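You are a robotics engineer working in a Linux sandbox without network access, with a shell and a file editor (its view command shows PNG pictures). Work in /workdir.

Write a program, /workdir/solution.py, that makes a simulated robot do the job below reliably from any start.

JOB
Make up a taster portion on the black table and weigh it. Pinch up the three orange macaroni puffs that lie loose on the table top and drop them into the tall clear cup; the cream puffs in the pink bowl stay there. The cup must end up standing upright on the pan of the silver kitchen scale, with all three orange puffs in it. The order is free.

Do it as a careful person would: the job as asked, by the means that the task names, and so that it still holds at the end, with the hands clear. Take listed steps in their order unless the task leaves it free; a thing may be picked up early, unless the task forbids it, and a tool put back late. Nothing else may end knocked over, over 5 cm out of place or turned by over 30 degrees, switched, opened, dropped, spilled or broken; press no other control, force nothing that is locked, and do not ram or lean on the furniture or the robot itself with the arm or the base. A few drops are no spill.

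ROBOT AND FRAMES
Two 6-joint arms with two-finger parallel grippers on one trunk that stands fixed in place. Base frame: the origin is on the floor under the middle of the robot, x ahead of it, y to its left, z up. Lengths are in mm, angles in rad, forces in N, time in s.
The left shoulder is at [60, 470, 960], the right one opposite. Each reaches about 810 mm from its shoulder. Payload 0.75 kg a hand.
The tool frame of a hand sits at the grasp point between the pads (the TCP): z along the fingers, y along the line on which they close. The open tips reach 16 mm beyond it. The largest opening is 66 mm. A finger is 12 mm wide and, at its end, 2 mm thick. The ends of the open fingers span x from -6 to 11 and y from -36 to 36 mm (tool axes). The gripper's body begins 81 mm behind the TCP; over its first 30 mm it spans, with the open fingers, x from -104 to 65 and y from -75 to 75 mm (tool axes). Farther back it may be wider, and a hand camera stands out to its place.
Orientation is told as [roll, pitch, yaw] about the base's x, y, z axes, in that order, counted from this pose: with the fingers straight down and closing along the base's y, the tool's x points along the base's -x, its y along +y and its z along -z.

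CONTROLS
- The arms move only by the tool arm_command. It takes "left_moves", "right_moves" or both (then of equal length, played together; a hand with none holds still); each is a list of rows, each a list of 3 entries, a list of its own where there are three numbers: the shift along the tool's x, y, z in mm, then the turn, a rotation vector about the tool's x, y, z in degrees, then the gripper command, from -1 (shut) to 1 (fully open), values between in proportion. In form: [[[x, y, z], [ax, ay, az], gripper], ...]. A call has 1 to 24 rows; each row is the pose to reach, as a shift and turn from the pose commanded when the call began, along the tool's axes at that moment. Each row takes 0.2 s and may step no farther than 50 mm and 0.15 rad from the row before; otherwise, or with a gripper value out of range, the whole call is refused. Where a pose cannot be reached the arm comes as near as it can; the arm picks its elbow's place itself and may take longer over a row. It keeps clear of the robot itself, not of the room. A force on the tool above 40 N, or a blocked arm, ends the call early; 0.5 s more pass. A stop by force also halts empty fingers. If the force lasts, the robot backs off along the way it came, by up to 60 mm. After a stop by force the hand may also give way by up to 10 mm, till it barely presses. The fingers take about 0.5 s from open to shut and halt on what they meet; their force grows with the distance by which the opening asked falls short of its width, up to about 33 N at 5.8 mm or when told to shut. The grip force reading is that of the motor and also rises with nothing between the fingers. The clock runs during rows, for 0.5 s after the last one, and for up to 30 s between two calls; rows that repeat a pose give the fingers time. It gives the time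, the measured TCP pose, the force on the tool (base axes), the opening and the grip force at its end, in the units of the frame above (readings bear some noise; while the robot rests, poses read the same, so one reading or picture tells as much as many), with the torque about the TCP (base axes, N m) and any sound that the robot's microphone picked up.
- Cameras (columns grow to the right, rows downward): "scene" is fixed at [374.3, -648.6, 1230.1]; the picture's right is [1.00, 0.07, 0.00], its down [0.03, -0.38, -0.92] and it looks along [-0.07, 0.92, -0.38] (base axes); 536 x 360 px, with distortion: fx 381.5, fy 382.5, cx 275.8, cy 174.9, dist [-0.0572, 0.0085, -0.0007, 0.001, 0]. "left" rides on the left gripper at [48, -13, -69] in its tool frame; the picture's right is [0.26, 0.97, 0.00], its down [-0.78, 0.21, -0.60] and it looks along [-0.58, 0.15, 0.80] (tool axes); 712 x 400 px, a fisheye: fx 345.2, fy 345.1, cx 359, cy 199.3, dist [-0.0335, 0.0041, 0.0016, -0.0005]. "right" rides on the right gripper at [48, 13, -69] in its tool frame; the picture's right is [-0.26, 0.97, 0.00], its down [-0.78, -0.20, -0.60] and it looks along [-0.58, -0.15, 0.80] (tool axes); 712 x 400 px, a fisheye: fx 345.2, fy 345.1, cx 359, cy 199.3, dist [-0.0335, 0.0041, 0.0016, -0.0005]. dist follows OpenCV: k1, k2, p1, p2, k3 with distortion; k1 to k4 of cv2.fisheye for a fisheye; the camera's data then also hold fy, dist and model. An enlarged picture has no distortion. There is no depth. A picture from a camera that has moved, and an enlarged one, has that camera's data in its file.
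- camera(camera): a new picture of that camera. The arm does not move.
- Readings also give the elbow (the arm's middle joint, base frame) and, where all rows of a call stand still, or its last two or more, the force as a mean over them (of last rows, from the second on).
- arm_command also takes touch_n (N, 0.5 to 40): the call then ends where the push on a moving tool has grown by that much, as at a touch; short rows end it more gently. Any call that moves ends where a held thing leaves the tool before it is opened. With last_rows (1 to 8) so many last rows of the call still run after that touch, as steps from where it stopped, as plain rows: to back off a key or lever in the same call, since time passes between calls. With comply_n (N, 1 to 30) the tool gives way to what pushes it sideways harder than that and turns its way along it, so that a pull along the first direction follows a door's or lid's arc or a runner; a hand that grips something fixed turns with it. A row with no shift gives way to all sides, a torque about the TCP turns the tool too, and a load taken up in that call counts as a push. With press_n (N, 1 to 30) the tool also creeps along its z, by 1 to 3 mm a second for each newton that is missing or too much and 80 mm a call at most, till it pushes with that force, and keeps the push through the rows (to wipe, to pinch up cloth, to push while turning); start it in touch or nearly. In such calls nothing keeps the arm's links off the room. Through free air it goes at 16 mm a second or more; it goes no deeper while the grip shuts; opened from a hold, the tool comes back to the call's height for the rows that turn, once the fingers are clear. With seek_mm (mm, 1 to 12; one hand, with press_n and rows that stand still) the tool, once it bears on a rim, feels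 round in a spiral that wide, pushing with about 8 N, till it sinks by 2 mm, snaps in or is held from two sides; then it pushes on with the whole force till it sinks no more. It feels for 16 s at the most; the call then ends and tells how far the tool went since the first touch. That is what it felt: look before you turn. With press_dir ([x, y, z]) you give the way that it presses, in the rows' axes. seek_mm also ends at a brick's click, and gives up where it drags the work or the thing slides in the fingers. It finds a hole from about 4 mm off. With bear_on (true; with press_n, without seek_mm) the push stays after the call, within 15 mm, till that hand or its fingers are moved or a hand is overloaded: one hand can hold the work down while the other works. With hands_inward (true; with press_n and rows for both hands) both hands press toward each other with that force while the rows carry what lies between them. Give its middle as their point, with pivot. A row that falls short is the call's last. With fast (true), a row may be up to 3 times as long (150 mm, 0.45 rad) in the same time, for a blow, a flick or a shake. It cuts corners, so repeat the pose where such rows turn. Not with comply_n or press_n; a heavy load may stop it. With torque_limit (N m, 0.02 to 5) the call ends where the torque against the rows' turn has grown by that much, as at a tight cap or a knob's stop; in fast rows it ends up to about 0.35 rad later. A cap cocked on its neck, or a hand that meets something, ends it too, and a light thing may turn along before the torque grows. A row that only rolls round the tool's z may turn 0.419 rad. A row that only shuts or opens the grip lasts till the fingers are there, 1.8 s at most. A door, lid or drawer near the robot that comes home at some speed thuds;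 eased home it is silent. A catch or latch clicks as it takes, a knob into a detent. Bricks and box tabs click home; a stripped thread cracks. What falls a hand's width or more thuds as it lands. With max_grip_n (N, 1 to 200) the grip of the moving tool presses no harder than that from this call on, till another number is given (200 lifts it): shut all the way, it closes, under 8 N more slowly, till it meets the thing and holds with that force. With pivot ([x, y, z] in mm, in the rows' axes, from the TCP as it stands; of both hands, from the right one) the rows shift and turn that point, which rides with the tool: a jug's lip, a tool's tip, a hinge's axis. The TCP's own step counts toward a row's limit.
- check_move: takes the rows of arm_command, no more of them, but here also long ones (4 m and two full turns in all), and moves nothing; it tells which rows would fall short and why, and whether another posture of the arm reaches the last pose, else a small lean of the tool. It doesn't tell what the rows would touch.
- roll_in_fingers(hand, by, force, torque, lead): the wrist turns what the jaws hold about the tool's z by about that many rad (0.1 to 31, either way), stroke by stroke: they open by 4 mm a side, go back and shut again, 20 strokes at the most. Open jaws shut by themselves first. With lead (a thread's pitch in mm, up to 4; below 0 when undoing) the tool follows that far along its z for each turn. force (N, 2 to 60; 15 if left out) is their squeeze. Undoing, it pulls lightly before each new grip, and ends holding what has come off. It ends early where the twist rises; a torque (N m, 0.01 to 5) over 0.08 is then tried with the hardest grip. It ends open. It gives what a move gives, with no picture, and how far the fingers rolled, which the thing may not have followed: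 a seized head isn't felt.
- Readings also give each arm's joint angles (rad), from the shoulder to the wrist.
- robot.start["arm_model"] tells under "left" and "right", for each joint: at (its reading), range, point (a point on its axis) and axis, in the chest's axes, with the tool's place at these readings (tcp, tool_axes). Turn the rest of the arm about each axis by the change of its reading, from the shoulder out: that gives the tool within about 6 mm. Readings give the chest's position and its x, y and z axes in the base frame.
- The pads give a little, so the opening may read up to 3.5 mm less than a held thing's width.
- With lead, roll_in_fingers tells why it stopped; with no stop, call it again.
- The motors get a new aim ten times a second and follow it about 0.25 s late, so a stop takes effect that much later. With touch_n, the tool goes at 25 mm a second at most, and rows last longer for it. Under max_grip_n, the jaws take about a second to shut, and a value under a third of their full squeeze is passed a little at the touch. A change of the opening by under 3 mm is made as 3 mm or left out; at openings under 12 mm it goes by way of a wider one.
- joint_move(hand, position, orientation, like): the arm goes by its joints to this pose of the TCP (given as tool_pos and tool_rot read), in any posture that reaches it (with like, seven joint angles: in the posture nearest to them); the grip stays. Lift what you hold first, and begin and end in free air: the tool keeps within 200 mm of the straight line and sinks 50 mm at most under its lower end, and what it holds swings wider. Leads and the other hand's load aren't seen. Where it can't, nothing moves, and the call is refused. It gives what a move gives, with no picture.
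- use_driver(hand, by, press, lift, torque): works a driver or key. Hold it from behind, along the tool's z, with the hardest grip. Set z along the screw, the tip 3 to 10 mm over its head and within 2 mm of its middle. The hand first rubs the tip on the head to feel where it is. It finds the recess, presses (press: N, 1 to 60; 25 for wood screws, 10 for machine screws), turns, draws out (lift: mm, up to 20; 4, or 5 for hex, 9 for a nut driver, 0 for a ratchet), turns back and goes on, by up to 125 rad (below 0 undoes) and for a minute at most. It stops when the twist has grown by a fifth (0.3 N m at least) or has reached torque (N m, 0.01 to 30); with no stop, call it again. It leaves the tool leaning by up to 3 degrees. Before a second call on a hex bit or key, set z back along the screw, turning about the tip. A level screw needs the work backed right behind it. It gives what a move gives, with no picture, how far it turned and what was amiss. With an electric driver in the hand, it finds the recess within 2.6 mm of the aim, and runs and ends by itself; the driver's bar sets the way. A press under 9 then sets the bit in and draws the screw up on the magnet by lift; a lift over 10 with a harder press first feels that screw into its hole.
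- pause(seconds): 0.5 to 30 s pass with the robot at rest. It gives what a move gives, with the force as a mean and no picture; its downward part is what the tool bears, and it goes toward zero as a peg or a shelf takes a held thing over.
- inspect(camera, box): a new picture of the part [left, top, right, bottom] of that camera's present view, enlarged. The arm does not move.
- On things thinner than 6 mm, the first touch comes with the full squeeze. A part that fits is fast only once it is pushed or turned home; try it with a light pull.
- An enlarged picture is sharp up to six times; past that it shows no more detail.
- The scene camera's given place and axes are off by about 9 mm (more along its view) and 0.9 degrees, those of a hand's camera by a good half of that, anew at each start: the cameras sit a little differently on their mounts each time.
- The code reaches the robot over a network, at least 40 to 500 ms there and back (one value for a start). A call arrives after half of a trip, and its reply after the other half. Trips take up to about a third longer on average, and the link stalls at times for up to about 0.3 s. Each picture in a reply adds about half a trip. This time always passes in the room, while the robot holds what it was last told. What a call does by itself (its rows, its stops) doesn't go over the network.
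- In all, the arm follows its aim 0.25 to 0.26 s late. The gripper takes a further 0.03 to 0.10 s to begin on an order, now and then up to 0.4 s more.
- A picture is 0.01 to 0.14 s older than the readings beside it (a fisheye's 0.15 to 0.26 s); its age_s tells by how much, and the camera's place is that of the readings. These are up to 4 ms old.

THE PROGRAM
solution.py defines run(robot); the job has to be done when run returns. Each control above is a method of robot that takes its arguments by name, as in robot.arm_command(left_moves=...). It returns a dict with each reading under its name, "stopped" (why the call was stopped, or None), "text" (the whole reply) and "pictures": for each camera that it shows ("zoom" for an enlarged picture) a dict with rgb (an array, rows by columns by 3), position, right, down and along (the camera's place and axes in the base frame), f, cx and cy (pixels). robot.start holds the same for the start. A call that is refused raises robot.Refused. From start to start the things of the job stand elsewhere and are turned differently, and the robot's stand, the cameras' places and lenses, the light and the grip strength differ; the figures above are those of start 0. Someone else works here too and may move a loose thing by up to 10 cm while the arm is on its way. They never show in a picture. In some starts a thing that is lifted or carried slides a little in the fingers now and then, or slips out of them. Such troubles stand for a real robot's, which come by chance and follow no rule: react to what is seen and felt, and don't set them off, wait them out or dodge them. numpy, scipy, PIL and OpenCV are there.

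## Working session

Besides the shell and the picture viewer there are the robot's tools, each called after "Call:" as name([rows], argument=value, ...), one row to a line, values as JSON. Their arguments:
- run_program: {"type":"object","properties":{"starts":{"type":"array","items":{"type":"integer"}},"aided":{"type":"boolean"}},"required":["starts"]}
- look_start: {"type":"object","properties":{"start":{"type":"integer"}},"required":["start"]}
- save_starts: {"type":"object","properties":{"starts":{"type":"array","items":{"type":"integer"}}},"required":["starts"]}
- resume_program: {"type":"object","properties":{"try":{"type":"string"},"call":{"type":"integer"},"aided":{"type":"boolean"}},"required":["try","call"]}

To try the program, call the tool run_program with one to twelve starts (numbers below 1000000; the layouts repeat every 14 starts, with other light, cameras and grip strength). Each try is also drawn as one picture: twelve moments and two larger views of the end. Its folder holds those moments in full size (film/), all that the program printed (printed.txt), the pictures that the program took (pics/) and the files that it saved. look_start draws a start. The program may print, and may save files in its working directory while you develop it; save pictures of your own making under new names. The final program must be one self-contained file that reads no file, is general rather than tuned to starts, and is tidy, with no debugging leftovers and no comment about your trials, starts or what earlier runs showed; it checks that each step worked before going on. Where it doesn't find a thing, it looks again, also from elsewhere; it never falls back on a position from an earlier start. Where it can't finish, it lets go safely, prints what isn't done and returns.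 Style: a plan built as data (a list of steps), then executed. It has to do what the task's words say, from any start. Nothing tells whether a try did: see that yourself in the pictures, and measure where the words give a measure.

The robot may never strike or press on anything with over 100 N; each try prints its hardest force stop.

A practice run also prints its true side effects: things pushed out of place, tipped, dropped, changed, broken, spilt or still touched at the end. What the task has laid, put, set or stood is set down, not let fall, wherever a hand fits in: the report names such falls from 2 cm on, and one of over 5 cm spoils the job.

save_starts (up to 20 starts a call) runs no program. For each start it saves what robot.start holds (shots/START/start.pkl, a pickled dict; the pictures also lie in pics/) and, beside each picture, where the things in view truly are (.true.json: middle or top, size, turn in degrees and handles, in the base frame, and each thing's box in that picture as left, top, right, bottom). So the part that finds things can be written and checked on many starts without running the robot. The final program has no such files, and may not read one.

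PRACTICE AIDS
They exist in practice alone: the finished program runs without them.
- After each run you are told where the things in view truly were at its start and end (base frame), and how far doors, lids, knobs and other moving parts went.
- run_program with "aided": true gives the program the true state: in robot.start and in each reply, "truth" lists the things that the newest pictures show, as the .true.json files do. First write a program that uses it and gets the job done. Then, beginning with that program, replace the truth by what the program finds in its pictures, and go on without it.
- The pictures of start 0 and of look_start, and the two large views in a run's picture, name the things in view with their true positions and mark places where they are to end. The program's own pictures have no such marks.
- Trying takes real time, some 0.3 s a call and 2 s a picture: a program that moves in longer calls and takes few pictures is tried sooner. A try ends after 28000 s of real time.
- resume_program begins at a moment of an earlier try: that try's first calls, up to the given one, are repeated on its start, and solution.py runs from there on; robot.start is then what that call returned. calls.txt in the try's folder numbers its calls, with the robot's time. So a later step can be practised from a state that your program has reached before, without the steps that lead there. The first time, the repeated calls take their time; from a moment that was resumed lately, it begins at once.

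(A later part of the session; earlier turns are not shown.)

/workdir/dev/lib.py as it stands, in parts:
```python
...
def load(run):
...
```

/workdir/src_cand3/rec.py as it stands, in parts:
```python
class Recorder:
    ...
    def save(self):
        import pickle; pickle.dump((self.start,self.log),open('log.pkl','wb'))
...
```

Call:
run_program(starts=[124,125,126,127,128,129,130,131,132,133,134,135], aided=false)

```text
start 124: the program ran to its end; ended at 214 s after 140 calls; force stops 0; side effects: none; picture: runs/021_start124/film.png
truly, at the start (base frame, mm): macaroni puff middle [311.0, -83.0, 728.0], turned -65.0 degrees; clear cup middle [662.0, 149.0, 795.0], turned 136.0 degrees; macaroni puff middle [349.0, -91.0, 728.0], turned -178.0 degrees; macaroni puff middle [449.0, 7.0, 728.0], turned 166.0 degrees; kitchen scale pan top [380.0, 198.0, 738.0], turned 0.0 degrees; kitchen scale middle [380.0, 180.0, 729.0], turned 0.0 degrees; kitchen scale tare button middle [435.0, 94.0, 739.0], slid to -0.0 (shut 0.0, open 2.0); clear tub middle [344.0, 358.0, 752.0], turned -89.0 degrees; zip bag middle [314.0, 352.0, 725.0]; zip bag middle [340.0, 358.0, 725.0]; zip bag middle [294.0, 364.0, 724.0]; fan rotor middle [577.0, -41.0, 825.0], turned to -0.0 degrees (shut 0.0, open 360.0); zip bag middle [295.0, 368.0, 726.0]; zip bag middle [345.0, 370.0, 727.0]; fan head middle [579.0, -43.0, 822.0], turned to 42.0 degrees (shut 0.0, open 60.0); zip bag middle [382.0, 373.0, 725.0]
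truly, at the end (base frame, mm): macaroni puff middle [389.0, 186.0, 749.0], turned -54.0 degrees; clear cup middle [376.0, 196.0, 813.0], turned 91.0 degrees; macaroni puff middle [380.0, 198.0, 750.0], turned -101.0 degrees; macaroni puff middle [369.0, 181.0, 750.0], turned -72.0 degrees; kitchen scale pan top [380.0, 198.0, 738.0], turned 0.0 degrees; clear tub middle [344.0, 358.0, 752.0], turned -89.0 degrees; zip bag middle [314.0, 352.0, 725.0]; zip bag middle [295.0, 368.0, 726.0]; zip bag middle [294.0, 364.0, 724.0]; zip bag middle [340.0, 358.0, 725.0]; zip bag middle [345.0, 370.0, 727.0]; kitchen scale middle [380.0, 180.0, 729.0], turned 0.0 degrees; zip bag middle [382.0, 373.0, 725.0]; zip bag middle [390.0, 375.0, 724.0]; macaroni puff middle [318.0, 489.0, 731.0], turned -70.0 degrees; macaroni puff middle [302.0, 497.0, 731.0], turned -65.0 degrees
truly, parts that move: kitchen scale tare button slides from 0 (shut) to 2 (open) mm: -0 at the start, -0 to -0 on the way, -0 at the end; fan rotor turns from 0 (shut) to 360 (open) degrees: -0 at the start, -0 to -0 on the way, -0 at the end; fan head turns from 0 (shut) to 60 (open) degrees: 42 at the start, 42 to 42 on the way, 42 at the end; fan switch slides from 0 (shut) to 14 (open) mm: 0 at the start, 0 to 0 on the way, 0 at the end; box front flap turns from 0 (shut) to 170 (open) degrees: -0 at the start, -0 to -0 on the way, -0 at the end
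Done: the cup stands on the pan with the three orange puffs in it.

start 125: the program ran to its end; ended at 217 s after 138 calls; force stops 0; side effects: none; picture: runs/021_start125/film.png
truly, at the start (base frame, mm): macaroni puff middle [357.0, -85.0, 728.0], turned -120.0 degrees; clear cup middle [559.0, 36.0, 795.0], turned 19.0 degrees; macaroni puff middle [308.0, -127.0, 728.0], turned 119.0 degrees; macaroni puff middle [329.0, -161.0, 728.0], turned 47.0 degrees; kitchen scale pan top [380.0, 98.0, 738.0], turned 0.0 degrees; fan rotor middle [577.0, -141.0, 825.0], turned to -0.0 degrees (shut 0.0, open 360.0); fan head middle [579.0, -143.0, 822.0], turned to 42.0 degrees (shut 0.0, open 60.0); kitchen scale middle [380.0, 80.0, 729.0], turned 0.0 degrees; clear tub middle [344.0, 258.0, 752.0], turned -89.0 degrees; zip bag middle [314.0, 252.0, 725.0]; kitchen scale tare button middle [435.0, -6.0, 739.0], slid to -0.0 (shut 0.0, open 2.0); zip bag middle [340.0, 258.0, 725.0]; zip bag middle [294.0, 264.0, 724.0]; zip bag middle [295.0, 268.0, 726.0]; zip bag middle [345.0, 270.0, 727.0]; desk fan middle [607.0, -171.0, 777.0], turned -136.0 degrees
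truly, at the end (base frame, mm): macaroni puff middle [365.0, 97.0, 749.0], turned 136.0 degrees; clear cup middle [380.0, 97.0, 813.0], turned 23.0 degrees; macaroni puff middle [376.0, 86.0, 749.0], turned 137.0 degrees; macaroni puff middle [377.0, 114.0, 749.0], turned 98.0 degrees; kitchen scale pan top [380.0, 98.0, 738.0], turned 0.0 degrees; clear tub middle [344.0, 258.0, 752.0], turned -89.0 degrees; zip bag middle [295.0, 268.0, 726.0]; zip bag middle [294.0, 264.0, 724.0]; zip bag middle [314.0, 252.0, 725.0]; zip bag middle [340.0, 258.0, 725.0]; zip bag middle [345.0, 270.0, 727.0]; zip bag middle [382.0, 273.0, 725.0]; zip bag middle [390.0, 275.0, 724.0]; macaroni puff middle [318.0, 389.0, 731.0], turned -70.0 degrees; macaroni puff middle [302.0, 397.0, 731.0], turned -65.0 degrees; macaroni puff middle [290.0, 408.0, 731.0], turned -28.0 degrees
truly, parts that move: fan rotor turns from 0 (shut) to 360 (open) degrees: -0 at the start, -0 to -0 on the way, -0 at the end; fan head turns from 0 (shut) to 60 (open) degrees: 42 at the start, 42 to 42 on the way, 42 at the end; kitchen scale tare button slides from 0 (shut) to 2 (open) mm: -0 at the start, -0 to -0 on the way, -0 at the end; box front flap turns from 0 (shut) to 170 (open) degrees: -0 at the start, -0 to -0 on the way, -0 at the end; box back flap turns from 0 (shut) to 170 (open) degrees: -0 at the start, -0 to -0 on the way, -0 at the end; fan switch slides from 0 (shut) to 14 (open) mm: 0 at the start, 0 to 0 on the way, 0 at the end
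Done: the cup stands on the pan with the three orange puffs in it.

start 126: the program ran to its end; ended at 203 s after 138 calls; force stops 0; side effects: none; picture: runs/021_start126/film.png
truly, at the start (base frame, mm): macaroni puff middle [376.0, -105.0, 728.0], turned 100.0 degrees; clear cup middle [537.0, 96.0, 795.0], turned 55.0 degrees; macaroni puff middle [408.0, -52.0, 728.0], turned -98.0 degrees; macaroni puff middle [339.0, -35.0, 728.0], turned -12.0 degrees; kitchen scale pan top [380.0, 148.0, 738.0], turned 0.0 degrees; kitchen scale middle [380.0, 130.0, 729.0], turned 0.0 degrees; fan rotor middle [577.0, -91.0, 825.0], turned to -0.0 degrees (shut 0.0, open 360.0); fan head middle [579.0, -93.0, 822.0], turned to 42.0 degrees (shut 0.0, open 60.0); clear tub middle [344.0, 308.0, 752.0], turned -89.0 degrees; kitchen scale tare button middle [435.0, 44.0, 739.0], slid to -0.0 (shut 0.0, open 2.0); zip bag middle [340.0, 308.0, 725.0]; zip bag middle [314.0, 302.0, 725.0]; zip bag middle [294.0, 314.0, 724.0]; zip bag middle [295.0, 318.0, 726.0]; zip bag middle [345.0, 320.0, 727.0]; zip bag middle [382.0, 323.0, 725.0]
truly, at the end (base frame, mm): macaroni puff middle [393.0, 139.0, 749.0], turned 131.0 degrees; clear cup middle [380.0, 146.0, 813.0], turned 54.0 degrees; macaroni puff middle [374.0, 140.0, 749.0], turned -4.0 degrees; macaroni puff middle [384.0, 156.0, 749.0], turned 176.0 degrees; kitchen scale pan top [380.0, 148.0, 738.0], turned 0.0 degrees; clear tub middle [344.0, 308.0, 752.0], turned -89.0 degrees; zip bag middle [295.0, 318.0, 726.0]; zip bag middle [314.0, 302.0, 725.0]; zip bag middle [294.0, 314.0, 724.0]; zip bag middle [340.0, 308.0, 725.0]; zip bag middle [345.0, 320.0, 727.0]; zip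 bag middle [382.0, 323.0, 725.0]; zip bag middle [390.0, 325.0, 724.0]; kitchen scale middle [380.0, 130.0, 729.0], turned 0.0 degrees; macaroni puff middle [318.0, 439.0, 731.0], turned -70.0 degrees; macaroni puff middle [302.0, 447.0, 731.0], turned -65.0 degrees
truly, parts that move: fan rotor turns from 0 (shut) to 360 (open) degrees: -0 at the start, -0 to -0 on the way, -0 at the end; fan head turns from 0 (shut) to 60 (open) degrees: 42 at the start, 42 to 42 on the way, 42 at the end; kitchen scale tare button slides from 0 (shut) to 2 (open) mm: -0 at the start, -0 to -0 on the way, -0 at the end; box front flap turns from 0 (shut) to 170 (open) degrees: -0 at the start, -0 to -0 on the way, -0 at the end; fan switch slides from 0 (shut) to 14 (open) mm: 0 at the start, 0 to 0 on the way, 0 at the end
Done: the cup stands on the pan with the three orange puffs in it.

start 127: the program ran to its end; ended at 203 s after 139 calls; force stops 0; side effects: none; picture: runs/021_start127/film.png
truly, at the start (base frame, mm): macaroni puff middle [310.0, -98.0, 728.0], turned 179.0 degrees; clear cup middle [596.0, 88.0, 795.0], turned -53.0 degrees; macaroni puff middle [425.0, -95.0, 728.0], turned -138.0 degrees; macaroni puff middle [343.0, -130.0, 728.0], turned -137.0 degrees; kitchen scale pan top [380.0, 98.0, 738.0], turned 0.0 degrees; fan rotor middle [577.0, -141.0, 825.0], turned to -0.0 degrees (shut 0.0, open 360.0); fan head middle [579.0, -143.0, 822.0], turned to 42.0 degrees (shut 0.0, open 60.0); kitchen scale tare button middle [435.0, -6.0, 739.0], slid to -0.0 (shut 0.0, open 2.0); kitchen scale middle [380.0, 80.0, 729.0], turned 0.0 degrees; clear tub middle [345.0, 258.0, 752.0], turned -89.0 degrees; zip bag middle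 [314.0, 252.0, 725.0]; zip bag middle [295.0, 268.0, 726.0]; zip bag middle [294.0, 264.0, 724.0]; zip bag middle [340.0, 258.0, 725.0]; zip bag middle [345.0, 270.0, 727.0]; zip bag middle [383.0, 273.0, 725.0]
truly, at the end (base frame, mm): macaroni puff middle [396.0, 97.0, 749.0], turned -163.0 degrees; clear cup middle [381.0, 93.0, 813.0], turned -49.0 degrees; macaroni puff middle [383.0, 77.0, 750.0], turned -80.0 degrees; macaroni puff middle [380.0, 107.0, 749.0], turned -171.0 degrees; kitchen scale pan top [380.0, 98.0, 738.0], turned 0.0 degrees; clear tub middle [345.0, 258.0, 752.0], turned -89.0 degrees; zip bag middle [295.0, 268.0, 726.0]; zip bag middle [294.0, 264.0, 724.0]; zip bag middle [314.0, 252.0, 725.0]; zip bag middle [340.0, 258.0, 725.0]; zip bag middle [345.0, 270.0, 727.0]; zip bag middle [383.0, 273.0, 725.0]; zip bag middle [390.0, 275.0, 724.0]; macaroni puff middle [318.0, 389.0, 731.0], turned -70.0 degrees; macaroni puff middle [302.0, 397.0, 731.0], turned -65.0 degrees; macaroni puff middle [290.0, 408.0, 731.0], turned -28.0 degrees
truly, parts that move: fan rotor turns from 0 (shut) to 360 (open) degrees: -0 at the start, -0 to -0 on the way, -0 at the end; fan head turns from 0 (shut) to 60 (open) degrees: 42 at the start, 42 to 42 on the way, 42 at the end; kitchen scale tare button slides from 0 (shut) to 2 (open) mm: -0 at the start, -0 to -0 on the way, -0 at the end; box front flap turns from 0 (shut) to 170 (open) degrees: -0 at the start, -0 to -0 on the way, -0 at the end; box back flap turns from 0 (shut) to 170 (open) degrees: -0 at the start, -0 to -0 on the way, -0 at the end; fan switch slides from 0 (shut) to 14 (open) mm: 0 at the start, 0 to 0 on the way, 0 at the end
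Done: the cup stands on the pan with the three orange puffs in it.

start 128: the program ran to its end; ended at 351 s after 185 calls; force stops 0; side effects: none; picture: runs/021_start128/film.png
truly, at the start (base frame, mm): macaroni puff middle [302.0, -120.0, 728.0], turned 147.0 degrees; clear cup middle [598.0, 115.0, 795.0], turned -88.0 degrees; macaroni puff middle [336.0, -163.0, 728.0], turned 11.0 degrees; macaroni puff middle [447.0, -182.0, 728.0], turned -177.0 degrees; kitchen scale pan top [380.0, 98.0, 738.0], turned 0.0 degrees; fan rotor middle [577.0, -141.0, 825.0], turned to -0.0 degrees (shut 0.0, open 360.0); fan head middle [579.0, -143.0, 822.0], turned to 42.0 degrees (shut 0.0, open 60.0); kitchen scale middle [380.0, 80.0, 729.0], turned 0.0 degrees; clear tub middle [344.0, 258.0, 752.0], turned -89.0 degrees; zip bag middle [340.0, 258.0, 725.0]; zip bag middle [314.0, 252.0, 725.0]; zip bag middle [345.0, 270.0, 727.0]; zip bag middle [295.0, 268.0, 726.0]; zip bag middle [294.0, 264.0, 724.0]; zip bag middle [382.0, 273.0, 725.0]; zip bag middle [390.0, 275.0, 724.0]
truly, at the end (base frame, mm): macaroni puff middle [384.0, 87.0, 749.0], turned -11.0 degrees; clear cup middle [379.0, 99.0, 813.0], turned -41.0 degrees; macaroni puff middle [365.0, 92.0, 749.0], turned 28.0 degrees; macaroni puff middle [387.0, 113.0, 750.0], turned -64.0 degrees; kitchen scale pan top [380.0, 98.0, 738.0], turned 0.0 degrees; clear tub middle [344.0, 258.0, 752.0], turned -89.0 degrees; zip bag middle [295.0, 268.0, 726.0]; zip bag middle [294.0, 264.0, 724.0]; zip bag middle [314.0, 252.0, 725.0]; zip bag middle [340.0, 258.0, 725.0]; zip bag middle [345.0, 270.0, 727.0]; zip bag middle [382.0, 273.0, 725.0]; zip bag middle [390.0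, 275.0, 724.0]; macaroni puff middle [318.0, 389.0, 731.0], turned -70.0 degrees; macaroni puff middle [302.0, 397.0, 731.0], turned -65.0 degrees; macaroni puff middle [290.0, 408.0, 731.0], turned -28.0 degrees
truly, parts that move: fan rotor turns from 0 (shut) to 360 (open) degrees: -0 at the start, -0 to -0 on the way, -0 at the end; fan head turns from 0 (shut) to 60 (open) degrees: 42 at the start, 42 to 42 on the way, 42 at the end; kitchen scale tare button slides from 0 (shut) to 2 (open) mm: -0 at the start, -0 to -0 on the way, -0 at the end; box front flap turns from 0 (shut) to 170 (open) degrees: -0 at the start, -0 to -0 on the way, -0 at the end; box back flap turns from 0 (shut) to 170 (open) degrees: -0 at the start, -0 to -0 on the way, -0 at the end; fan switch slides from 0 (shut) to 14 (open) mm: 0 at the start, 0 to 0 on the way, 0 at the end
pinch the cup's rim: the cup is not where it was
Done: the cup stands on the pan with the three orange puffs in it.

start 129: the program ran to its end; ended at 241 s after 139 calls; force stops 0; side effects: none; picture: runs/021_start129/film.png
truly, at the start (base frame, mm): macaroni puff middle [369.0, -108.0, 728.0], turned -148.0 degrees; clear cup middle [575.0, 89.0, 795.0], turned -3.0 degrees; macaroni puff middle [444.0, -123.0, 728.0], turned 100.0 degrees; macaroni puff middle [361.0, -9.0, 728.0], turned 142.0 degrees; kitchen scale pan top [380.0, 148.0, 738.0], turned 0.0 degrees; kitchen scale middle [380.0, 130.0, 729.0], turned 0.0 degrees; fan rotor middle [577.0, -91.0, 825.0], turned to -0.0 degrees (shut 0.0, open 360.0); kitchen scale tare button middle [435.0, 44.0, 739.0], slid to -0.0 (shut 0.0, open 2.0); fan head middle [579.0, -93.0, 822.0], turned to 42.0 degrees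 (shut 0.0, open 60.0); clear tub middle [344.0, 308.0, 752.0], turned -89.0 degrees; zip bag middle [314.0, 302.0, 725.0]; zip bag middle [340.0, 308.0, 725.0]; zip bag middle [294.0, 314.0, 724.0]; zip bag middle [295.0, 318.0, 726.0]; zip bag middle [345.0, 320.0, 727.0]; zip bag middle [382.0, 323.0, 725.0]
truly, at the end (base frame, mm): macaroni puff middle [389.0, 162.0, 749.0], turned 81.0 degrees; clear cup middle [380.0, 151.0, 813.0], turned -1.0 degrees; macaroni puff middle [367.0, 161.0, 750.0], turned 40.0 degrees; macaroni puff middle [376.0, 136.0, 749.0], turned 140.0 degrees; kitchen scale pan top [380.0, 148.0, 738.0], turned 0.0 degrees; clear tub middle [344.0, 308.0, 752.0], turned -89.0 degrees; zip bag middle [295.0, 318.0, 726.0]; zip bag middle [314.0, 302.0, 725.0]; zip bag middle [294.0, 314.0, 724.0]; zip bag middle [340.0, 308.0, 725.0]; zip bag middle [345.0, 320.0, 727.0]; zip bag middle [382.0, 323.0, 725.0]; zip bag middle [390.0, 325.0, 724.0]; kitchen scale middle [380.0, 130.0, 729.0], turned 0.0 degrees; macaroni puff middle [318.0, 439.0, 731.0], turned -70.0 degrees; macaroni puff middle [302.0, 447.0, 731.0], turned -65.0 degrees
truly, parts that move: fan rotor turns from 0 (shut) to 360 (open) degrees: -0 at the start, -0 to -0 on the way, -0 at the end; kitchen scale tare button slides from 0 (shut) to 2 (open) mm: -0 at the start, -0 to -0 on the way, -0 at the end; fan head turns from 0 (shut) to 60 (open) degrees: 42 at the start, 42 to 42 on the way, 42 at the end; fan switch slides from 0 (shut) to 14 (open) mm: 0 at the start, 0 to 0 on the way, 0 at the end; box front flap turns from 0 (shut) to 170 (open) degrees: -0 at the start, -0 to -0 on the way, -0 at the end; box back flap turns from 0 (shut) to 170 (open)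 degrees: -0 at the start, -0 to -0 on the way, -0 at the end
Done: the cup stands on the pan with the three orange puffs in it.

start 130: the program ran to its end; ended at 221 s after 143 calls; force stops 0; side effects: none; picture: runs/021_start130/film.png
truly, at the start (base frame, mm): macaroni puff middle [355.0, -144.0, 728.0], turned 93.0 degrees; clear cup middle [587.0, 158.0, 795.0], turned -12.0 degrees; macaroni puff middle [307.0, -17.0, 728.0], turned -160.0 degrees; macaroni puff middle [498.0, 54.0, 728.0], turned 86.0 degrees; kitchen scale pan top [380.0, 148.0, 738.0], turned 0.0 degrees; kitchen scale tare button middle [435.0, 44.0, 739.0], slid to -0.0 (shut 0.0, open 2.0); fan rotor middle [577.0, -91.0, 825.0], turned to -0.0 degrees (shut 0.0, open 360.0); fan head middle [579.0, -93.0, 822.0], turned to 42.0 degrees (shut 0.0, open 60.0); kitchen scale middle [380.0, 130.0, 729.0], turned 0.0 degrees; clear tub middle [344.0, 308.0, 752.0], turned -89.0 degrees; box front flap middle [612.0, 401.0, 927.0], turned to -0.0 degrees (shut 0.0, open 170.0); zip bag middle [314.0, 302.0, 725.0]; zip bag middle [340.0, 308.0, 725.0]; zip bag middle [295.0, 318.0, 726.0]; zip bag middle [294.0, 314.0, 724.0]; zip bag middle [345.0, 320.0, 727.0]
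truly, at the end (base frame, mm): macaroni puff middle [385.0, 160.0, 749.0], turned 117.0 degrees; clear cup middle [379.0, 147.0, 813.0], turned -14.0 degrees; macaroni puff middle [367.0, 155.0, 749.0], turned -98.0 degrees; macaroni puff middle [377.0, 138.0, 749.0], turned 124.0 degrees; kitchen scale pan top [380.0, 148.0, 738.0], turned 0.0 degrees; clear tub middle [344.0, 308.0, 752.0], turned -89.0 degrees; zip bag middle [295.0, 318.0, 726.0]; zip bag middle [314.0, 302.0, 725.0]; zip bag middle [294.0, 314.0, 724.0]; zip bag middle [340.0, 308.0, 725.0]; zip bag middle [345.0, 320.0, 727.0]; zip bag middle [382.0, 323.0, 725.0]; zip bag middle [390.0, 325.0, 724.0]; kitchen scale middle [380.0, 130.0, 729.0], turned 0.0 degrees; macaroni puff middle [318.0, 439.0, 731.0], turned -70.0 degrees; macaroni puff middle [302.0, 447.0, 731.0], turned -65.0 degrees
truly, parts that move: kitchen scale tare button slides from 0 (shut) to 2 (open) mm: -0 at the start, -0 to -0 on the way, -0 at the end; fan rotor turns from 0 (shut) to 360 (open) degrees: -0 at the start, -0 to -0 on the way, -0 at the end; fan head turns from 0 (shut) to 60 (open) degrees: 42 at the start, 42 to 42 on the way, 42 at the end; box front flap turns from 0 (shut) to 170 (open) degrees: -0 at the start, -0 to -0 on the way, -0 at the end; fan switch slides from 0 (shut) to 14 (open) mm: 0 at the start, 0 to 0 on the way, 0 at the end; box back flap turns from 0 (shut) to 170 (open) degrees: -0 at the start, -0 to -0 on the way, -0 at the end
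Done: the cup stands on the pan with the three orange puffs in it.

start 131: the program ran to its end; ended at 243 s after 138 calls; force stops 0; side effects: none; picture: runs/021_start131/film.png
truly, at the start (base frame, mm): macaroni puff middle [456.0, -38.0, 728.0], turned -139.0 degrees; clear cup middle [573.0, 118.0, 795.0], turned 132.0 degrees; macaroni puff middle [365.0, -16.0, 728.0], turned -7.0 degrees; macaroni puff middle [407.0, -108.0, 728.0], turned -87.0 degrees; kitchen scale pan top [380.0, 148.0, 738.0], turned 0.0 degrees; kitchen scale middle [380.0, 130.0, 729.0], turned 0.0 degrees; kitchen scale tare button middle [435.0, 44.0, 739.0], slid to -0.0 (shut 0.0, open 2.0); clear tub middle [345.0, 308.0, 752.0], turned -89.0 degrees; zip bag middle [340.0, 308.0, 725.0]; zip bag middle [314.0, 302.0, 725.0]; zip bag middle [294.0, 314.0, 724.0]; zip bag middle [295.0, 318.0, 726.0]; zip bag middle [345.0, 319.0, 727.0]; fan rotor middle [577.0, -91.0, 825.0], turned to -0.0 degrees (shut 0.0, open 360.0); fan head middle [579.0, -93.0, 822.0], turned to 42.0 degrees (shut 0.0, open 60.0); zip bag middle [383.0, 323.0, 725.0]
truly, at the end (base frame, mm): macaroni puff middle [381.0, 131.0, 752.0], turned -63.0 degrees; clear cup middle [378.0, 145.0, 813.0], turned 137.0 degrees; macaroni puff middle [367.0, 139.0, 749.0], turned -103.0 degrees; macaroni puff middle [378.0, 153.0, 750.0], turned -16.0 degrees; kitchen scale pan top [380.0, 148.0, 738.0], turned 0.0 degrees; clear tub middle [345.0, 308.0, 752.0], turned -89.0 degrees; zip bag middle [295.0, 318.0, 726.0]; zip bag middle [314.0, 302.0, 725.0]; zip bag middle [294.0, 314.0, 724.0]; zip bag middle [340.0, 308.0, 725.0]; zip bag middle [345.0, 319.0, 727.0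]; zip bag middle [383.0, 323.0, 725.0]; zip bag middle [390.0, 325.0, 724.0]; kitchen scale middle [380.0, 130.0, 729.0], turned 0.0 degrees; macaroni puff middle [318.0, 439.0, 731.0], turned -70.0 degrees; macaroni puff middle [302.0, 447.0, 731.0], turned -65.0 degrees
truly, parts that move: kitchen scale tare button slides from 0 (shut) to 2 (open) mm: -0 at the start, -0 to -0 on the way, -0 at the end; fan rotor turns from 0 (shut) to 360 (open) degrees: -0 at the start, -0 to -0 on the way, -0 at the end; fan head turns from 0 (shut) to 60 (open) degrees: 42 at the start, 42 to 42 on the way, 42 at the end; box front flap turns from 0 (shut) to 170 (open) degrees: -0 at the start, -0 to -0 on the way, -0 at the end; fan switch slides from 0 (shut) to 14 (open) mm: 0 at the start, 0 to 0 on the way, 0 at the end; box back flap turns from 0 (shut) to 170 (open) degrees: -0 at the start, -0 to -0 on the way, -0 at the end
Done: the cup stands on the pan with the three orange puffs in it.

start 132: the program ran to its end; ended at 214 s after 136 calls; force stops 0; side effects: none; picture: runs/021_start132/film.png
truly, at the start (base frame, mm): macaroni puff middle [335.0, -168.0, 728.0], turned 9.0 degrees; clear cup middle [528.0, 55.0, 795.0], turned 0.0 degrees; macaroni puff middle [289.0, -124.0, 728.0], turned 8.0 degrees; macaroni puff middle [323.0, -70.0, 728.0], turned 157.0 degrees; kitchen scale pan top [380.0, 98.0, 738.0], turned 0.0 degrees; kitchen scale middle [380.0, 80.0, 729.0], turned 0.0 degrees; fan rotor middle [577.0, -141.0, 825.0], turned to -0.0 degrees (shut 0.0, open 360.0); fan head middle [579.0, -143.0, 822.0], turned to 42.0 degrees (shut 0.0, open 60.0); kitchen scale tare button middle [435.0, -6.0, 739.0],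 slid to -0.0 (shut 0.0, open 2.0); clear tub middle [344.0, 258.0, 752.0], turned -89.0 degrees; zip bag middle [314.0, 252.0, 725.0]; zip bag middle [340.0, 258.0, 725.0]; zip bag middle [294.0, 264.0, 724.0]; zip bag middle [295.0, 268.0, 726.0]; zip bag middle [345.0, 270.0, 727.0]; zip bag middle [382.0, 273.0, 725.0]
truly, at the end (base frame, mm): macaroni puff middle [370.0, 105.0, 749.0], turned 61.0 degrees; clear cup middle [380.0, 96.0, 813.0], turned -3.0 degrees; macaroni puff middle [373.0, 83.0, 750.0], turned 46.0 degrees; macaroni puff middle [389.0, 87.0, 749.0], turned 8.0 degrees; kitchen scale pan top [380.0, 98.0, 738.0], turned 0.0 degrees; clear tub middle [344.0, 258.0, 752.0], turned -89.0 degrees; zip bag middle [295.0, 268.0, 726.0]; zip bag middle [294.0, 264.0, 724.0]; zip bag middle [314.0, 252.0, 725.0]; zip bag middle [340.0, 258.0, 725.0]; zip bag middle [345.0, 270.0, 727.0]; zip bag middle [382.0, 273.0, 725.0]; zip bag middle [390.0, 275.0, 724.0]; macaroni puff middle [318.0, 389.0, 731.0], turned -70.0 degrees; macaroni puff middle [302.0, 397.0, 731.0], turned -65.0 degrees; macaroni puff middle [290.0, 408.0, 731.0], turned -28.0 degrees
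truly, parts that move: fan rotor turns from 0 (shut) to 360 (open) degrees: -0 at the start, -0 to -0 on the way, -0 at the end; fan head turns from 0 (shut) to 60 (open) degrees: 42 at the start, 42 to 42 on the way, 42 at the end; kitchen scale tare button slides from 0 (shut) to 2 (open) mm: -0 at the start, -0 to -0 on the way, -0 at the end; box front flap turns from 0 (shut) to 170 (open) degrees: -0 at the start, -0 to -0 on the way, -0 at the end; fan switch slides from 0 (shut) to 14 (open) mm: 0 at the start, 0 to 0 on the way, 0 at the end
Done: the cup stands on the pan with the three orange puffs in it.

start 133: the program ran to its end; ended at 203 s after 136 calls; force stops 0; side effects: none; picture: runs/021_start133/film.png
truly, at the start (base frame, mm): macaroni puff middle [412.0, -122.0, 728.0], turned 83.0 degrees; clear cup middle [546.0, 87.0, 795.0], turned 79.0 degrees; macaroni puff middle [380.0, -192.0, 728.0], turned 176.0 degrees; macaroni puff middle [387.0, -58.0, 728.0], turned -15.0 degrees; kitchen scale pan top [380.0, 98.0, 738.0], turned 0.0 degrees; fan rotor middle [577.0, -141.0, 825.0], turned to -0.0 degrees (shut 0.0, open 360.0); fan head middle [579.0, -143.0, 822.0], turned to 42.0 degrees (shut 0.0, open 60.0); kitchen scale tare button middle [435.0, -6.0, 739.0], slid to -0.0 (shut 0.0, open 2.0); kitchen scale middle [380.0, 80.0, 729.0], turned 0.0 degrees; clear tub middle [345.0, 258.0, 752.0], turned -89.0 degrees; zip bag middle [314.0, 252.0, 725.0]; desk fan middle [607.0, -171.0, 777.0], turned -136.0 degrees; zip bag middle [340.0, 258.0, 725.0]; zip bag middle [294.0, 264.0, 724.0]; zip bag middle [295.0, 268.0, 726.0]; zip bag middle [345.0, 269.0, 727.0]
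truly, at the end (base frame, mm): macaroni puff middle [387.0, 81.0, 749.0], turned 143.0 degrees; clear cup middle [383.0, 96.0, 813.0], turned 76.0 degrees; macaroni puff middle [399.0, 95.0, 750.0], turned -105.0 degrees; macaroni puff middle [376.0, 102.0, 749.0], turned 44.0 degrees; kitchen scale pan top [380.0, 98.0, 738.0], turned 0.0 degrees; clear tub middle [345.0, 258.0, 752.0], turned -89.0 degrees; zip bag middle [295.0, 268.0, 726.0]; zip bag middle [294.0, 264.0, 724.0]; zip bag middle [314.0, 252.0, 725.0]; zip bag middle [340.0, 258.0, 725.0]; zip bag middle [345.0, 269.0, 727.0]; zip bag middle [383.0, 273.0, 725.0]; zip bag middle [390.0, 275.0, 724.0]; macaroni puff middle [318.0, 389.0, 731.0], turned -70.0 degrees; macaroni puff middle [302.0, 397.0, 731.0], turned -65.0 degrees; macaroni puff middle [290.0, 408.0, 731.0], turned -28.0 degrees
truly, parts that move: fan rotor turns from 0 (shut) to 360 (open) degrees: -0 at the start, -0 to -0 on the way, -0 at the end; fan head turns from 0 (shut) to 60 (open) degrees: 42 at the start, 42 to 42 on the way, 42 at the end; kitchen scale tare button slides from 0 (shut) to 2 (open) mm: -0 at the start, -0 to -0 on the way, -0 at the end; box front flap turns from 0 (shut) to 170 (open) degrees: -0 at the start, -0 to -0 on the way, -0 at the end; fan switch slides from 0 (shut) to 14 (open) mm: 0 at the start, 0 to 0 on the way, 0 at the end
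Done: the cup stands on the pan with the three orange puffs in it.

start 134: the program ran to its end; ended at 250 s after 138 calls; force stops 0; side effects: none; picture: runs/021_start134/film.png
truly, at the start (base frame, mm): macaroni puff middle [326.0, -129.0, 728.0], turned 140.0 degrees; clear cup middle [637.0, 70.0, 795.0], turned 12.0 degrees; macaroni puff middle [283.0, -22.0, 728.0], turned -70.0 degrees; macaroni puff middle [444.0, -40.0, 728.0], turned -83.0 degrees; kitchen scale pan top [380.0, 148.0, 738.0], turned 0.0 degrees; kitchen scale middle [380.0, 130.0, 729.0], turned 0.0 degrees; fan rotor middle [577.0, -91.0, 825.0], turned to -0.0 degrees (shut 0.0, open 360.0); fan head middle [579.0, -93.0, 822.0], turned to 42.0 degrees (shut 0.0, open 60.0); kitchen scale tare button middle [435.0, 44.0, 739.0], slid to -0.0 (shut 0.0, open 2.0); clear tub middle [344.0, 308.0, 752.0], turned -89.0 degrees; zip bag middle [340.0, 308.0, 725.0]; zip bag middle [314.0, 302.0, 725.0]; zip bag middle [294.0, 314.0, 724.0]; zip bag middle [295.0, 318.0, 726.0]; zip bag middle [345.0, 320.0, 727.0]; zip bag middle [382.0, 323.0, 725.0]
truly, at the end (base frame, mm): macaroni puff middle [381.0, 141.0, 749.0], turned -173.0 degrees; clear cup middle [381.0, 148.0, 813.0], turned 55.0 degrees; macaroni puff middle [397.0, 145.0, 749.0], turned 86.0 degrees; macaroni puff middle [377.0, 158.0, 749.0], turned -173.0 degrees; kitchen scale pan top [380.0, 148.0, 738.0], turned 0.0 degrees; clear tub middle [344.0, 308.0, 752.0], turned -89.0 degrees; zip bag middle [295.0, 318.0, 726.0]; zip bag middle [314.0, 302.0, 725.0]; zip bag middle [294.0, 314.0, 724.0]; zip bag middle [340.0, 308.0, 725.0]; zip bag middle [345.0, 320.0, 727.0]; zip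 bag middle [382.0, 323.0, 725.0]; zip bag middle [390.0, 325.0, 724.0]; kitchen scale middle [380.0, 130.0, 729.0], turned 0.0 degrees; macaroni puff middle [318.0, 439.0, 731.0], turned -70.0 degrees; macaroni puff middle [302.0, 447.0, 731.0], turned -65.0 degrees
truly, parts that move: fan rotor turns from 0 (shut) to 360 (open) degrees: -0 at the start, -0 to -0 on the way, -0 at the end; fan head turns from 0 (shut) to 60 (open) degrees: 42 at the start, 42 to 42 on the way, 42 at the end; kitchen scale tare button slides from 0 (shut) to 2 (open) mm: -0 at the start, -0 to -0 on the way, -0 at the end; box front flap turns from 0 (shut) to 170 (open) degrees: -0 at the start, -0 to -0 on the way, -0 at the end; box back flap turns from 0 (shut) to 170 (open) degrees: -0 at the start, -0 to -0 on the way, -0 at the end; fan switch slides from 0 (shut) to 14 (open) mm: 0 at the start, 0 to 0 on the way, 0 at the end
Done: the cup stands on the pan with the three orange puffs in it.

start 135: the program ran to its end; ended at 321 s after 185 calls; force stops 0; side effects: none; picture: runs/021_start135/film.png
truly, at the start (base frame, mm): macaroni puff middle [459.0, -101.0, 728.0], turned -59.0 degrees; clear cup middle [598.0, 115.0, 795.0], turned -176.0 degrees; macaroni puff middle [384.0, -111.0, 728.0], turned 49.0 degrees; macaroni puff middle [433.0, -2.0, 728.0], turned -116.0 degrees; kitchen scale pan top [430.0, 148.0, 738.0], turned 0.0 degrees; kitchen scale middle [430.0, 130.0, 729.0], turned 0.0 degrees; clear tub middle [394.0, 308.0, 752.0], turned -89.0 degrees; zip bag middle [364.0, 302.0, 725.0]; zip bag middle [390.0, 308.0, 725.0]; kitchen scale tare button middle [485.0, 44.0, 739.0], slid to -0.0 (shut 0.0, open 2.0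); zip bag middle [344.0, 314.0, 724.0]; zip bag middle [345.0, 318.0, 726.0]; zip bag middle [395.0, 320.0, 727.0]; zip bag middle [432.0, 323.0, 725.0]; zip bag middle [440.0, 325.0, 724.0]; fan rotor middle [627.0, -91.0, 825.0], turned to -0.0 degrees (shut 0.0, open 360.0)
truly, at the end (base frame, mm): macaroni puff middle [445.0, 141.0, 749.0], turned -1.0 degrees; clear cup middle [430.0, 145.0, 813.0], turned -173.0 degrees; macaroni puff middle [420.0, 156.0, 749.0], turned 80.0 degrees; macaroni puff middle [431.0, 132.0, 749.0], turned -160.0 degrees; kitchen scale pan top [430.0, 148.0, 738.0], turned 0.0 degrees; clear tub middle [394.0, 308.0, 752.0], turned -89.0 degrees; zip bag middle [345.0, 318.0, 726.0]; zip bag middle [344.0, 314.0, 724.0]; zip bag middle [364.0, 302.0, 725.0]; zip bag middle [390.0, 308.0, 725.0]; zip bag middle [395.0, 320.0, 727.0]; zip bag middle [432.0, 323.0, 725.0]; zip bag middle [440.0, 325.0, 724.0]; macaroni puff middle [368.0, 439.0, 731.0], turned -70.0 degrees; macaroni puff middle [352.0, 447.0, 731.0], turned -65.0 degrees; macaroni puff middle [340.0, 458.0, 731.0], turned -28.0 degrees
truly, parts that move: kitchen scale tare button slides from 0 (shut) to 2 (open) mm: -0 at the start, -0 to -0 on the way, -0 at the end; fan rotor turns from 0 (shut) to 360 (open) degrees: -0 at the start, -0 to -0 on the way, -0 at the end; fan head turns from 0 (shut) to 60 (open) degrees: 42 at the start, 42 to 42 on the way, 42 at the end; box front flap turns from 0 (shut) to 170 (open) degrees: -0 at the start, -0 to -0 on the way, -0 at the end; fan switch slides from 0 (shut) to 14 (open) mm: 0 at the start, 0 to 0 on the way, 0 at the end
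pinch up puff 3: the fingers missed the puff
Done: the cup stands on the pan with the three orange puffs in it.
```

```bash
cd /workdir/runs && ls 021_start135 021_start135/pics | head -120 | tr '\n' ' '; echo; sed -n 105,135p 021_start135/calls.txt | cut -c1-260; echo; ls 021_start128/pics | tr '\n' ' '; sed -n 36,46p 021_start128/calls.txt | cut -c1-200
```

```text
021_start135: calls.txt film film.png pics printed.txt solution.py  021_start135/pics: 000_left.json 000_left.png 000_right.json 000_right.png 000_scene.json 000_scene.png 006_left.json 006_left.png 009_left.json 009_left.png 011_left.json 011_left.png 014_left.json 014_left.png 016_left.json 016_left.png 019_left.json 019_left.png 022_left.json 022_left.png 024_left.json 024_left.png 028_right.json 028_right.png 031_right.json 031_right.png 033_right.json 033_right.png 036_right.json 036_right.png 038_right.json 038_right.png 041_right.json 041_right.png 044_right.json 044_right.png 046_right.json 046_right.png 052_left.json 052_left.png 055_left.json 055_left.png 062_left.json 062_left.png 063_right.json 063_right.png 065_left.json 065_left.png 066_right.json 066_right.png 069_left.json 069_left.png 070_right.json 070_right.png 072_left.json 072_left.png 073_right.json 073_right.png 076_left.json 076_left.png 077_right.json 077_right.png 079_left.json 079_left.png 080_right.json 080_right.png 082_left.json 082_left.png 083_right.json 083_right.png 085_left.json 085_left.png 086_right.json 086_right.png 088_left.json 088_left.png 089_right.json 089_right.png 095_left.json 095_left.png 096_right.json 096_right.png 100_right.json 100_right.png 102_right.json 102_right.png 108_left.json 108_left.png 110_left.json 110_left.png 111_right.json 111_right.png 117_left.json 117_left.png 118_zoom.json 118_zoom.png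 121_right.json 121_right.png 123_right.json 123_right.png 129_left.json 129_left.png 131_left.json 131_left.png 132_right.json 132_right.png 138_left.json 138_left.png 139_zoom.json 139_zoom.png 141_right.json 
105 176.0 s arm_command
106 176.2 s camera
107 180.2 s arm_command
108 180.4 s camera
109 180.6 s camera
110 182.5 s arm_command
111 183.5 s arm_command
112 184.6 s arm_command
113 186.5 s arm_command
114 186.6 s camera
115 186.9 s inspect
116 191.1 s arm_command
117 191.2 s camera
118 193.2 s arm_command
119 193.3 s camera
120 195.1 s arm_command
121 200.8 s arm_command
122 201.8 s arm_command
123 202.8 s arm_command
124 203.8 s arm_command
125 205.9 s arm_command
126 210.8 s arm_command
127 214.9 s arm_command
128 215.0 s camera
129 218.4 s arm_command
130 218.5 s camera
131 222.9 s arm_command
132 223.1 s camera
133 226.6 s arm_command
134 226.8 s camera
135 230.9 s arm_command

000_left.json 000_left.png 000_right.json 000_right.png 000_scene.json 000_scene.png 006_left.json 006_left.png 009_left.json 009_left.png 011_left.json 011_left.png 014_left.json 014_left.png 016_left.json 016_left.png 019_left.json 019_left.png 022_left.json 022_left.png 024_left.json 024_left.png 028_right.json 028_right.png 031_right.json 031_right.png 033_right.json 033_right.png 036_right.json 036_right.png 038_right.json 038_right.png 041_right.json 041_right.png 044_right.json 044_right.png 046_right.json 046_right.png 052_left.json 052_left.png 056_left.json 056_left.png 061_left.json 061_left.png 064_left.json 064_left.png 066_left.json 066_left.png 069_left.json 069_left.png 071_left.json 071_left.png 074_left.json 074_left.png 078_left.json 078_left.png 080_left.json 080_left.png 084_right.json 084_right.png 087_right.json 087_right.png 089_right.json 089_right.png 092_right.json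 092_right.png 094_right.json 094_right.png 096_right.json 096_right.png 100_right.json 100_right.png 103_right.json 103_right.png 107_left.json 107_left.png 111_left.json 111_left.png 118_left.json 118_left.png 119_right.json 119_right.png 121_left.json 121_left.png 122_right.json 122_right.png 124_left.json 124_left.png 126_right.json 126_right.png 128_left.json 128_left.png 129_right.json 129_right.png 131_left.json 131_left.png 132_right.json 132_right.png 134_left.json 134_left.png 135_right.json 135_right.png 138_left.json 138_left.png 139_right.json 139_right.png 140_left.json 140_left.png 141_right.json 141_right.png 143_left.json 143_left.png 144_right.json 144_right.png 150_left.json 150_left.png 151_right.json 151_right.png 154_right.json 154_right.png 157_right.json 157_right.png 162_left.json 162_left.png 164_left.json 164_left.png 165_right.json 165_right.png 171_left.json 171_left.png 172_zoom.json 172_zoom.png 174_right.json 174_right.png 176_right.json 176_right.png 184_left.json 184_left.png 186_left.json 186_left.png 187_right.json 187_right.png 193_left.json 193_left.png 194_zoom.json 194_zoom.png 196_right.json 196_right.png 198_right.json 198_right.png 204_left.json 204_left.png 206_left.json 206_left.png 207_right.json 207_right.png 212_left.json 212_left.png 213_zoom.json 213_zoom.png 216_left.json 216_left.png 217_right.json 217_right.png 218_left.json 218_left.png 219_zoom.json 219_zoom.png 36 71.1 s camera
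37 74.1 s arm_command
38 92.8 s arm_command
39 97.3 s arm_command
40 97.5 s camera
41 100.0 s arm_command
42 101.4 s arm_command
43 101.7 s camera
44 104.1 s arm_command
45 108.7 s arm_command
46 113.1 s arm_command
```

View /workdir/runs/021_start135/film.png

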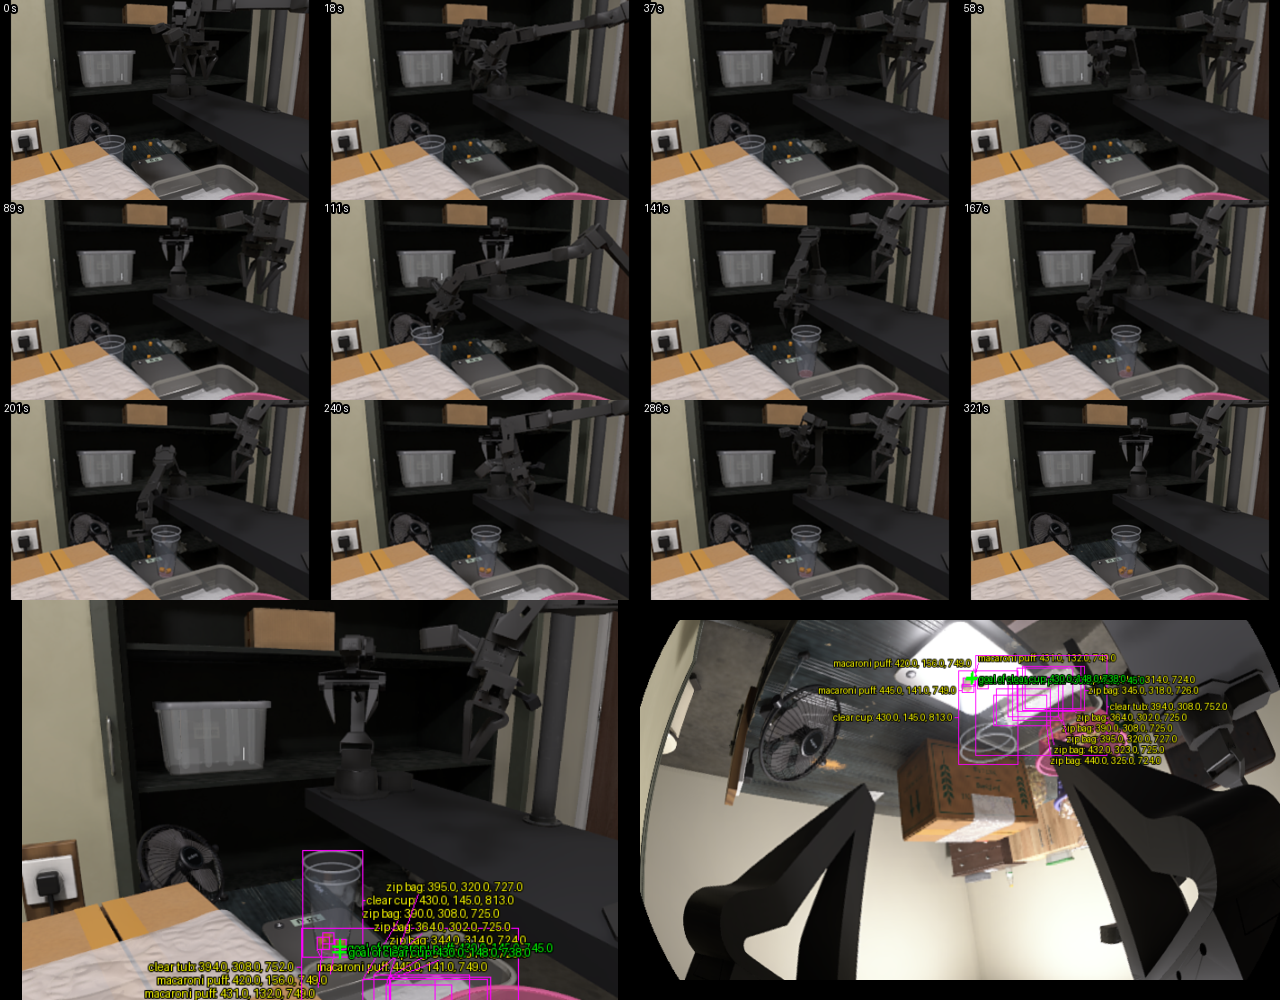

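View /workdir/runs/021_start128/film.png

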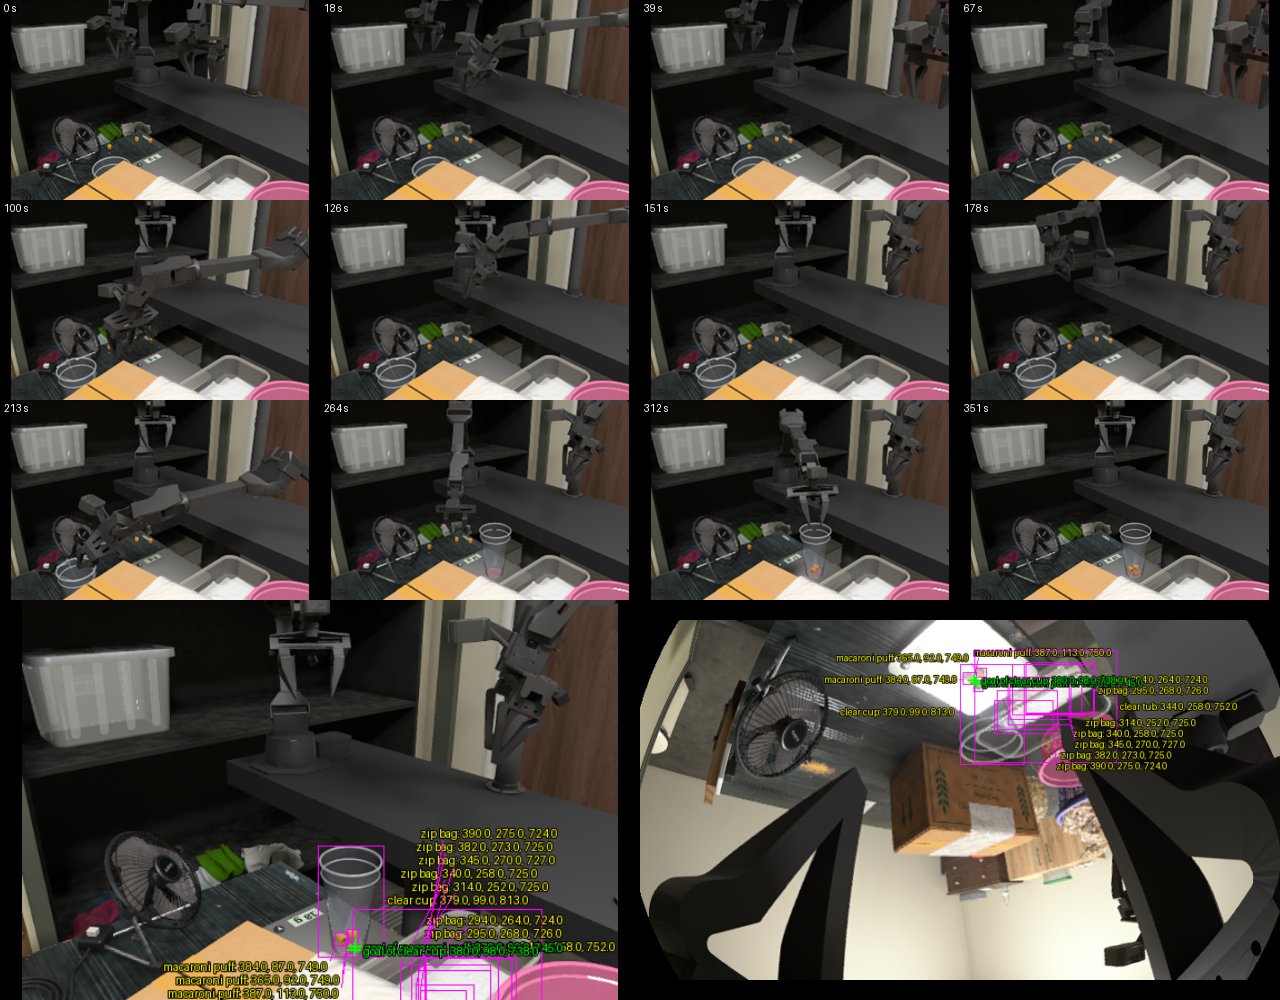

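```bash
cd /workdir/runs && ls 021_start135/pics/*.png | sed 's/.*\///' | awk -F_ '$1>138' | tr '\n' ' '; sed -n 160,176p 021_start135/calls.txt; python3 - <<'E'
from PIL import Image
import glob,json
P=sorted(glob.glob('021_start135/pics/*_right.png')); n=lambda p:int(p.split('/')[-1][:3])
sel=[p for p in P if 141<=n(p)<=144]+[p for p in P if n(p)>195][:2]+['021_start128/pics/052_left.png','021_start128/pics/056_left.png']
for p in sel: print(p,json.load(open(p[:-3]+'json')).get('position'))
M=Image.new('RGB',(1424,400*((len(sel)+1)//2)))
for i,p in enumerate(sel): M.paste(Image.open(p),(712*(i%2),400*(i//2)))
M.save('/tmp/a.png')
E
```

```text
139_zoom.png 141_right.png 143_right.png 154_left.png 156_left.png 158_left.png 161_left.png 163_left.png 165_left.png 169_left.png 171_left.png 175_right.png 177_right.png 179_right.png 181_right.png 184_right.png 186_right.png 189_right.png 192_right.png 195_right.png 197_right.png 203_left.png 205_left.png 206_right.png 211_left.png 212_zoom.png 215_left.png 216_right.png 217_left.png 218_zoom.png 160 285.7 s arm_command
161 285.9 s camera
162 291.0 s arm_command
163 296.2 s arm_command
164 296.3 s camera
165 298.3 s arm_command
166 298.5 s camera
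167 300.2 s arm_command
168 302.5 s arm_command
169 303.5 s arm_command
170 305.4 s arm_command
171 305.5 s camera
172 309.0 s arm_command
173 309.1 s camera
174 309.4 s camera
175 311.2 s arm_command
176 312.3 s arm_command
021_start135/pics/141_right.png [409.1, -87.3, 860.0]
021_start135/pics/143_right.png [412.4, -70.7, 816.6]
021_start135/pics/197_right.png [411.4, -70.0, 816.0]
021_start135/pics/206_right.png [375.2, 68.0, 953.4]
021_start128/pics/052_left.png [515.2, 181.1, 995.5]
021_start128/pics/056_left.png [524.9, 164.7, 950.1]
```

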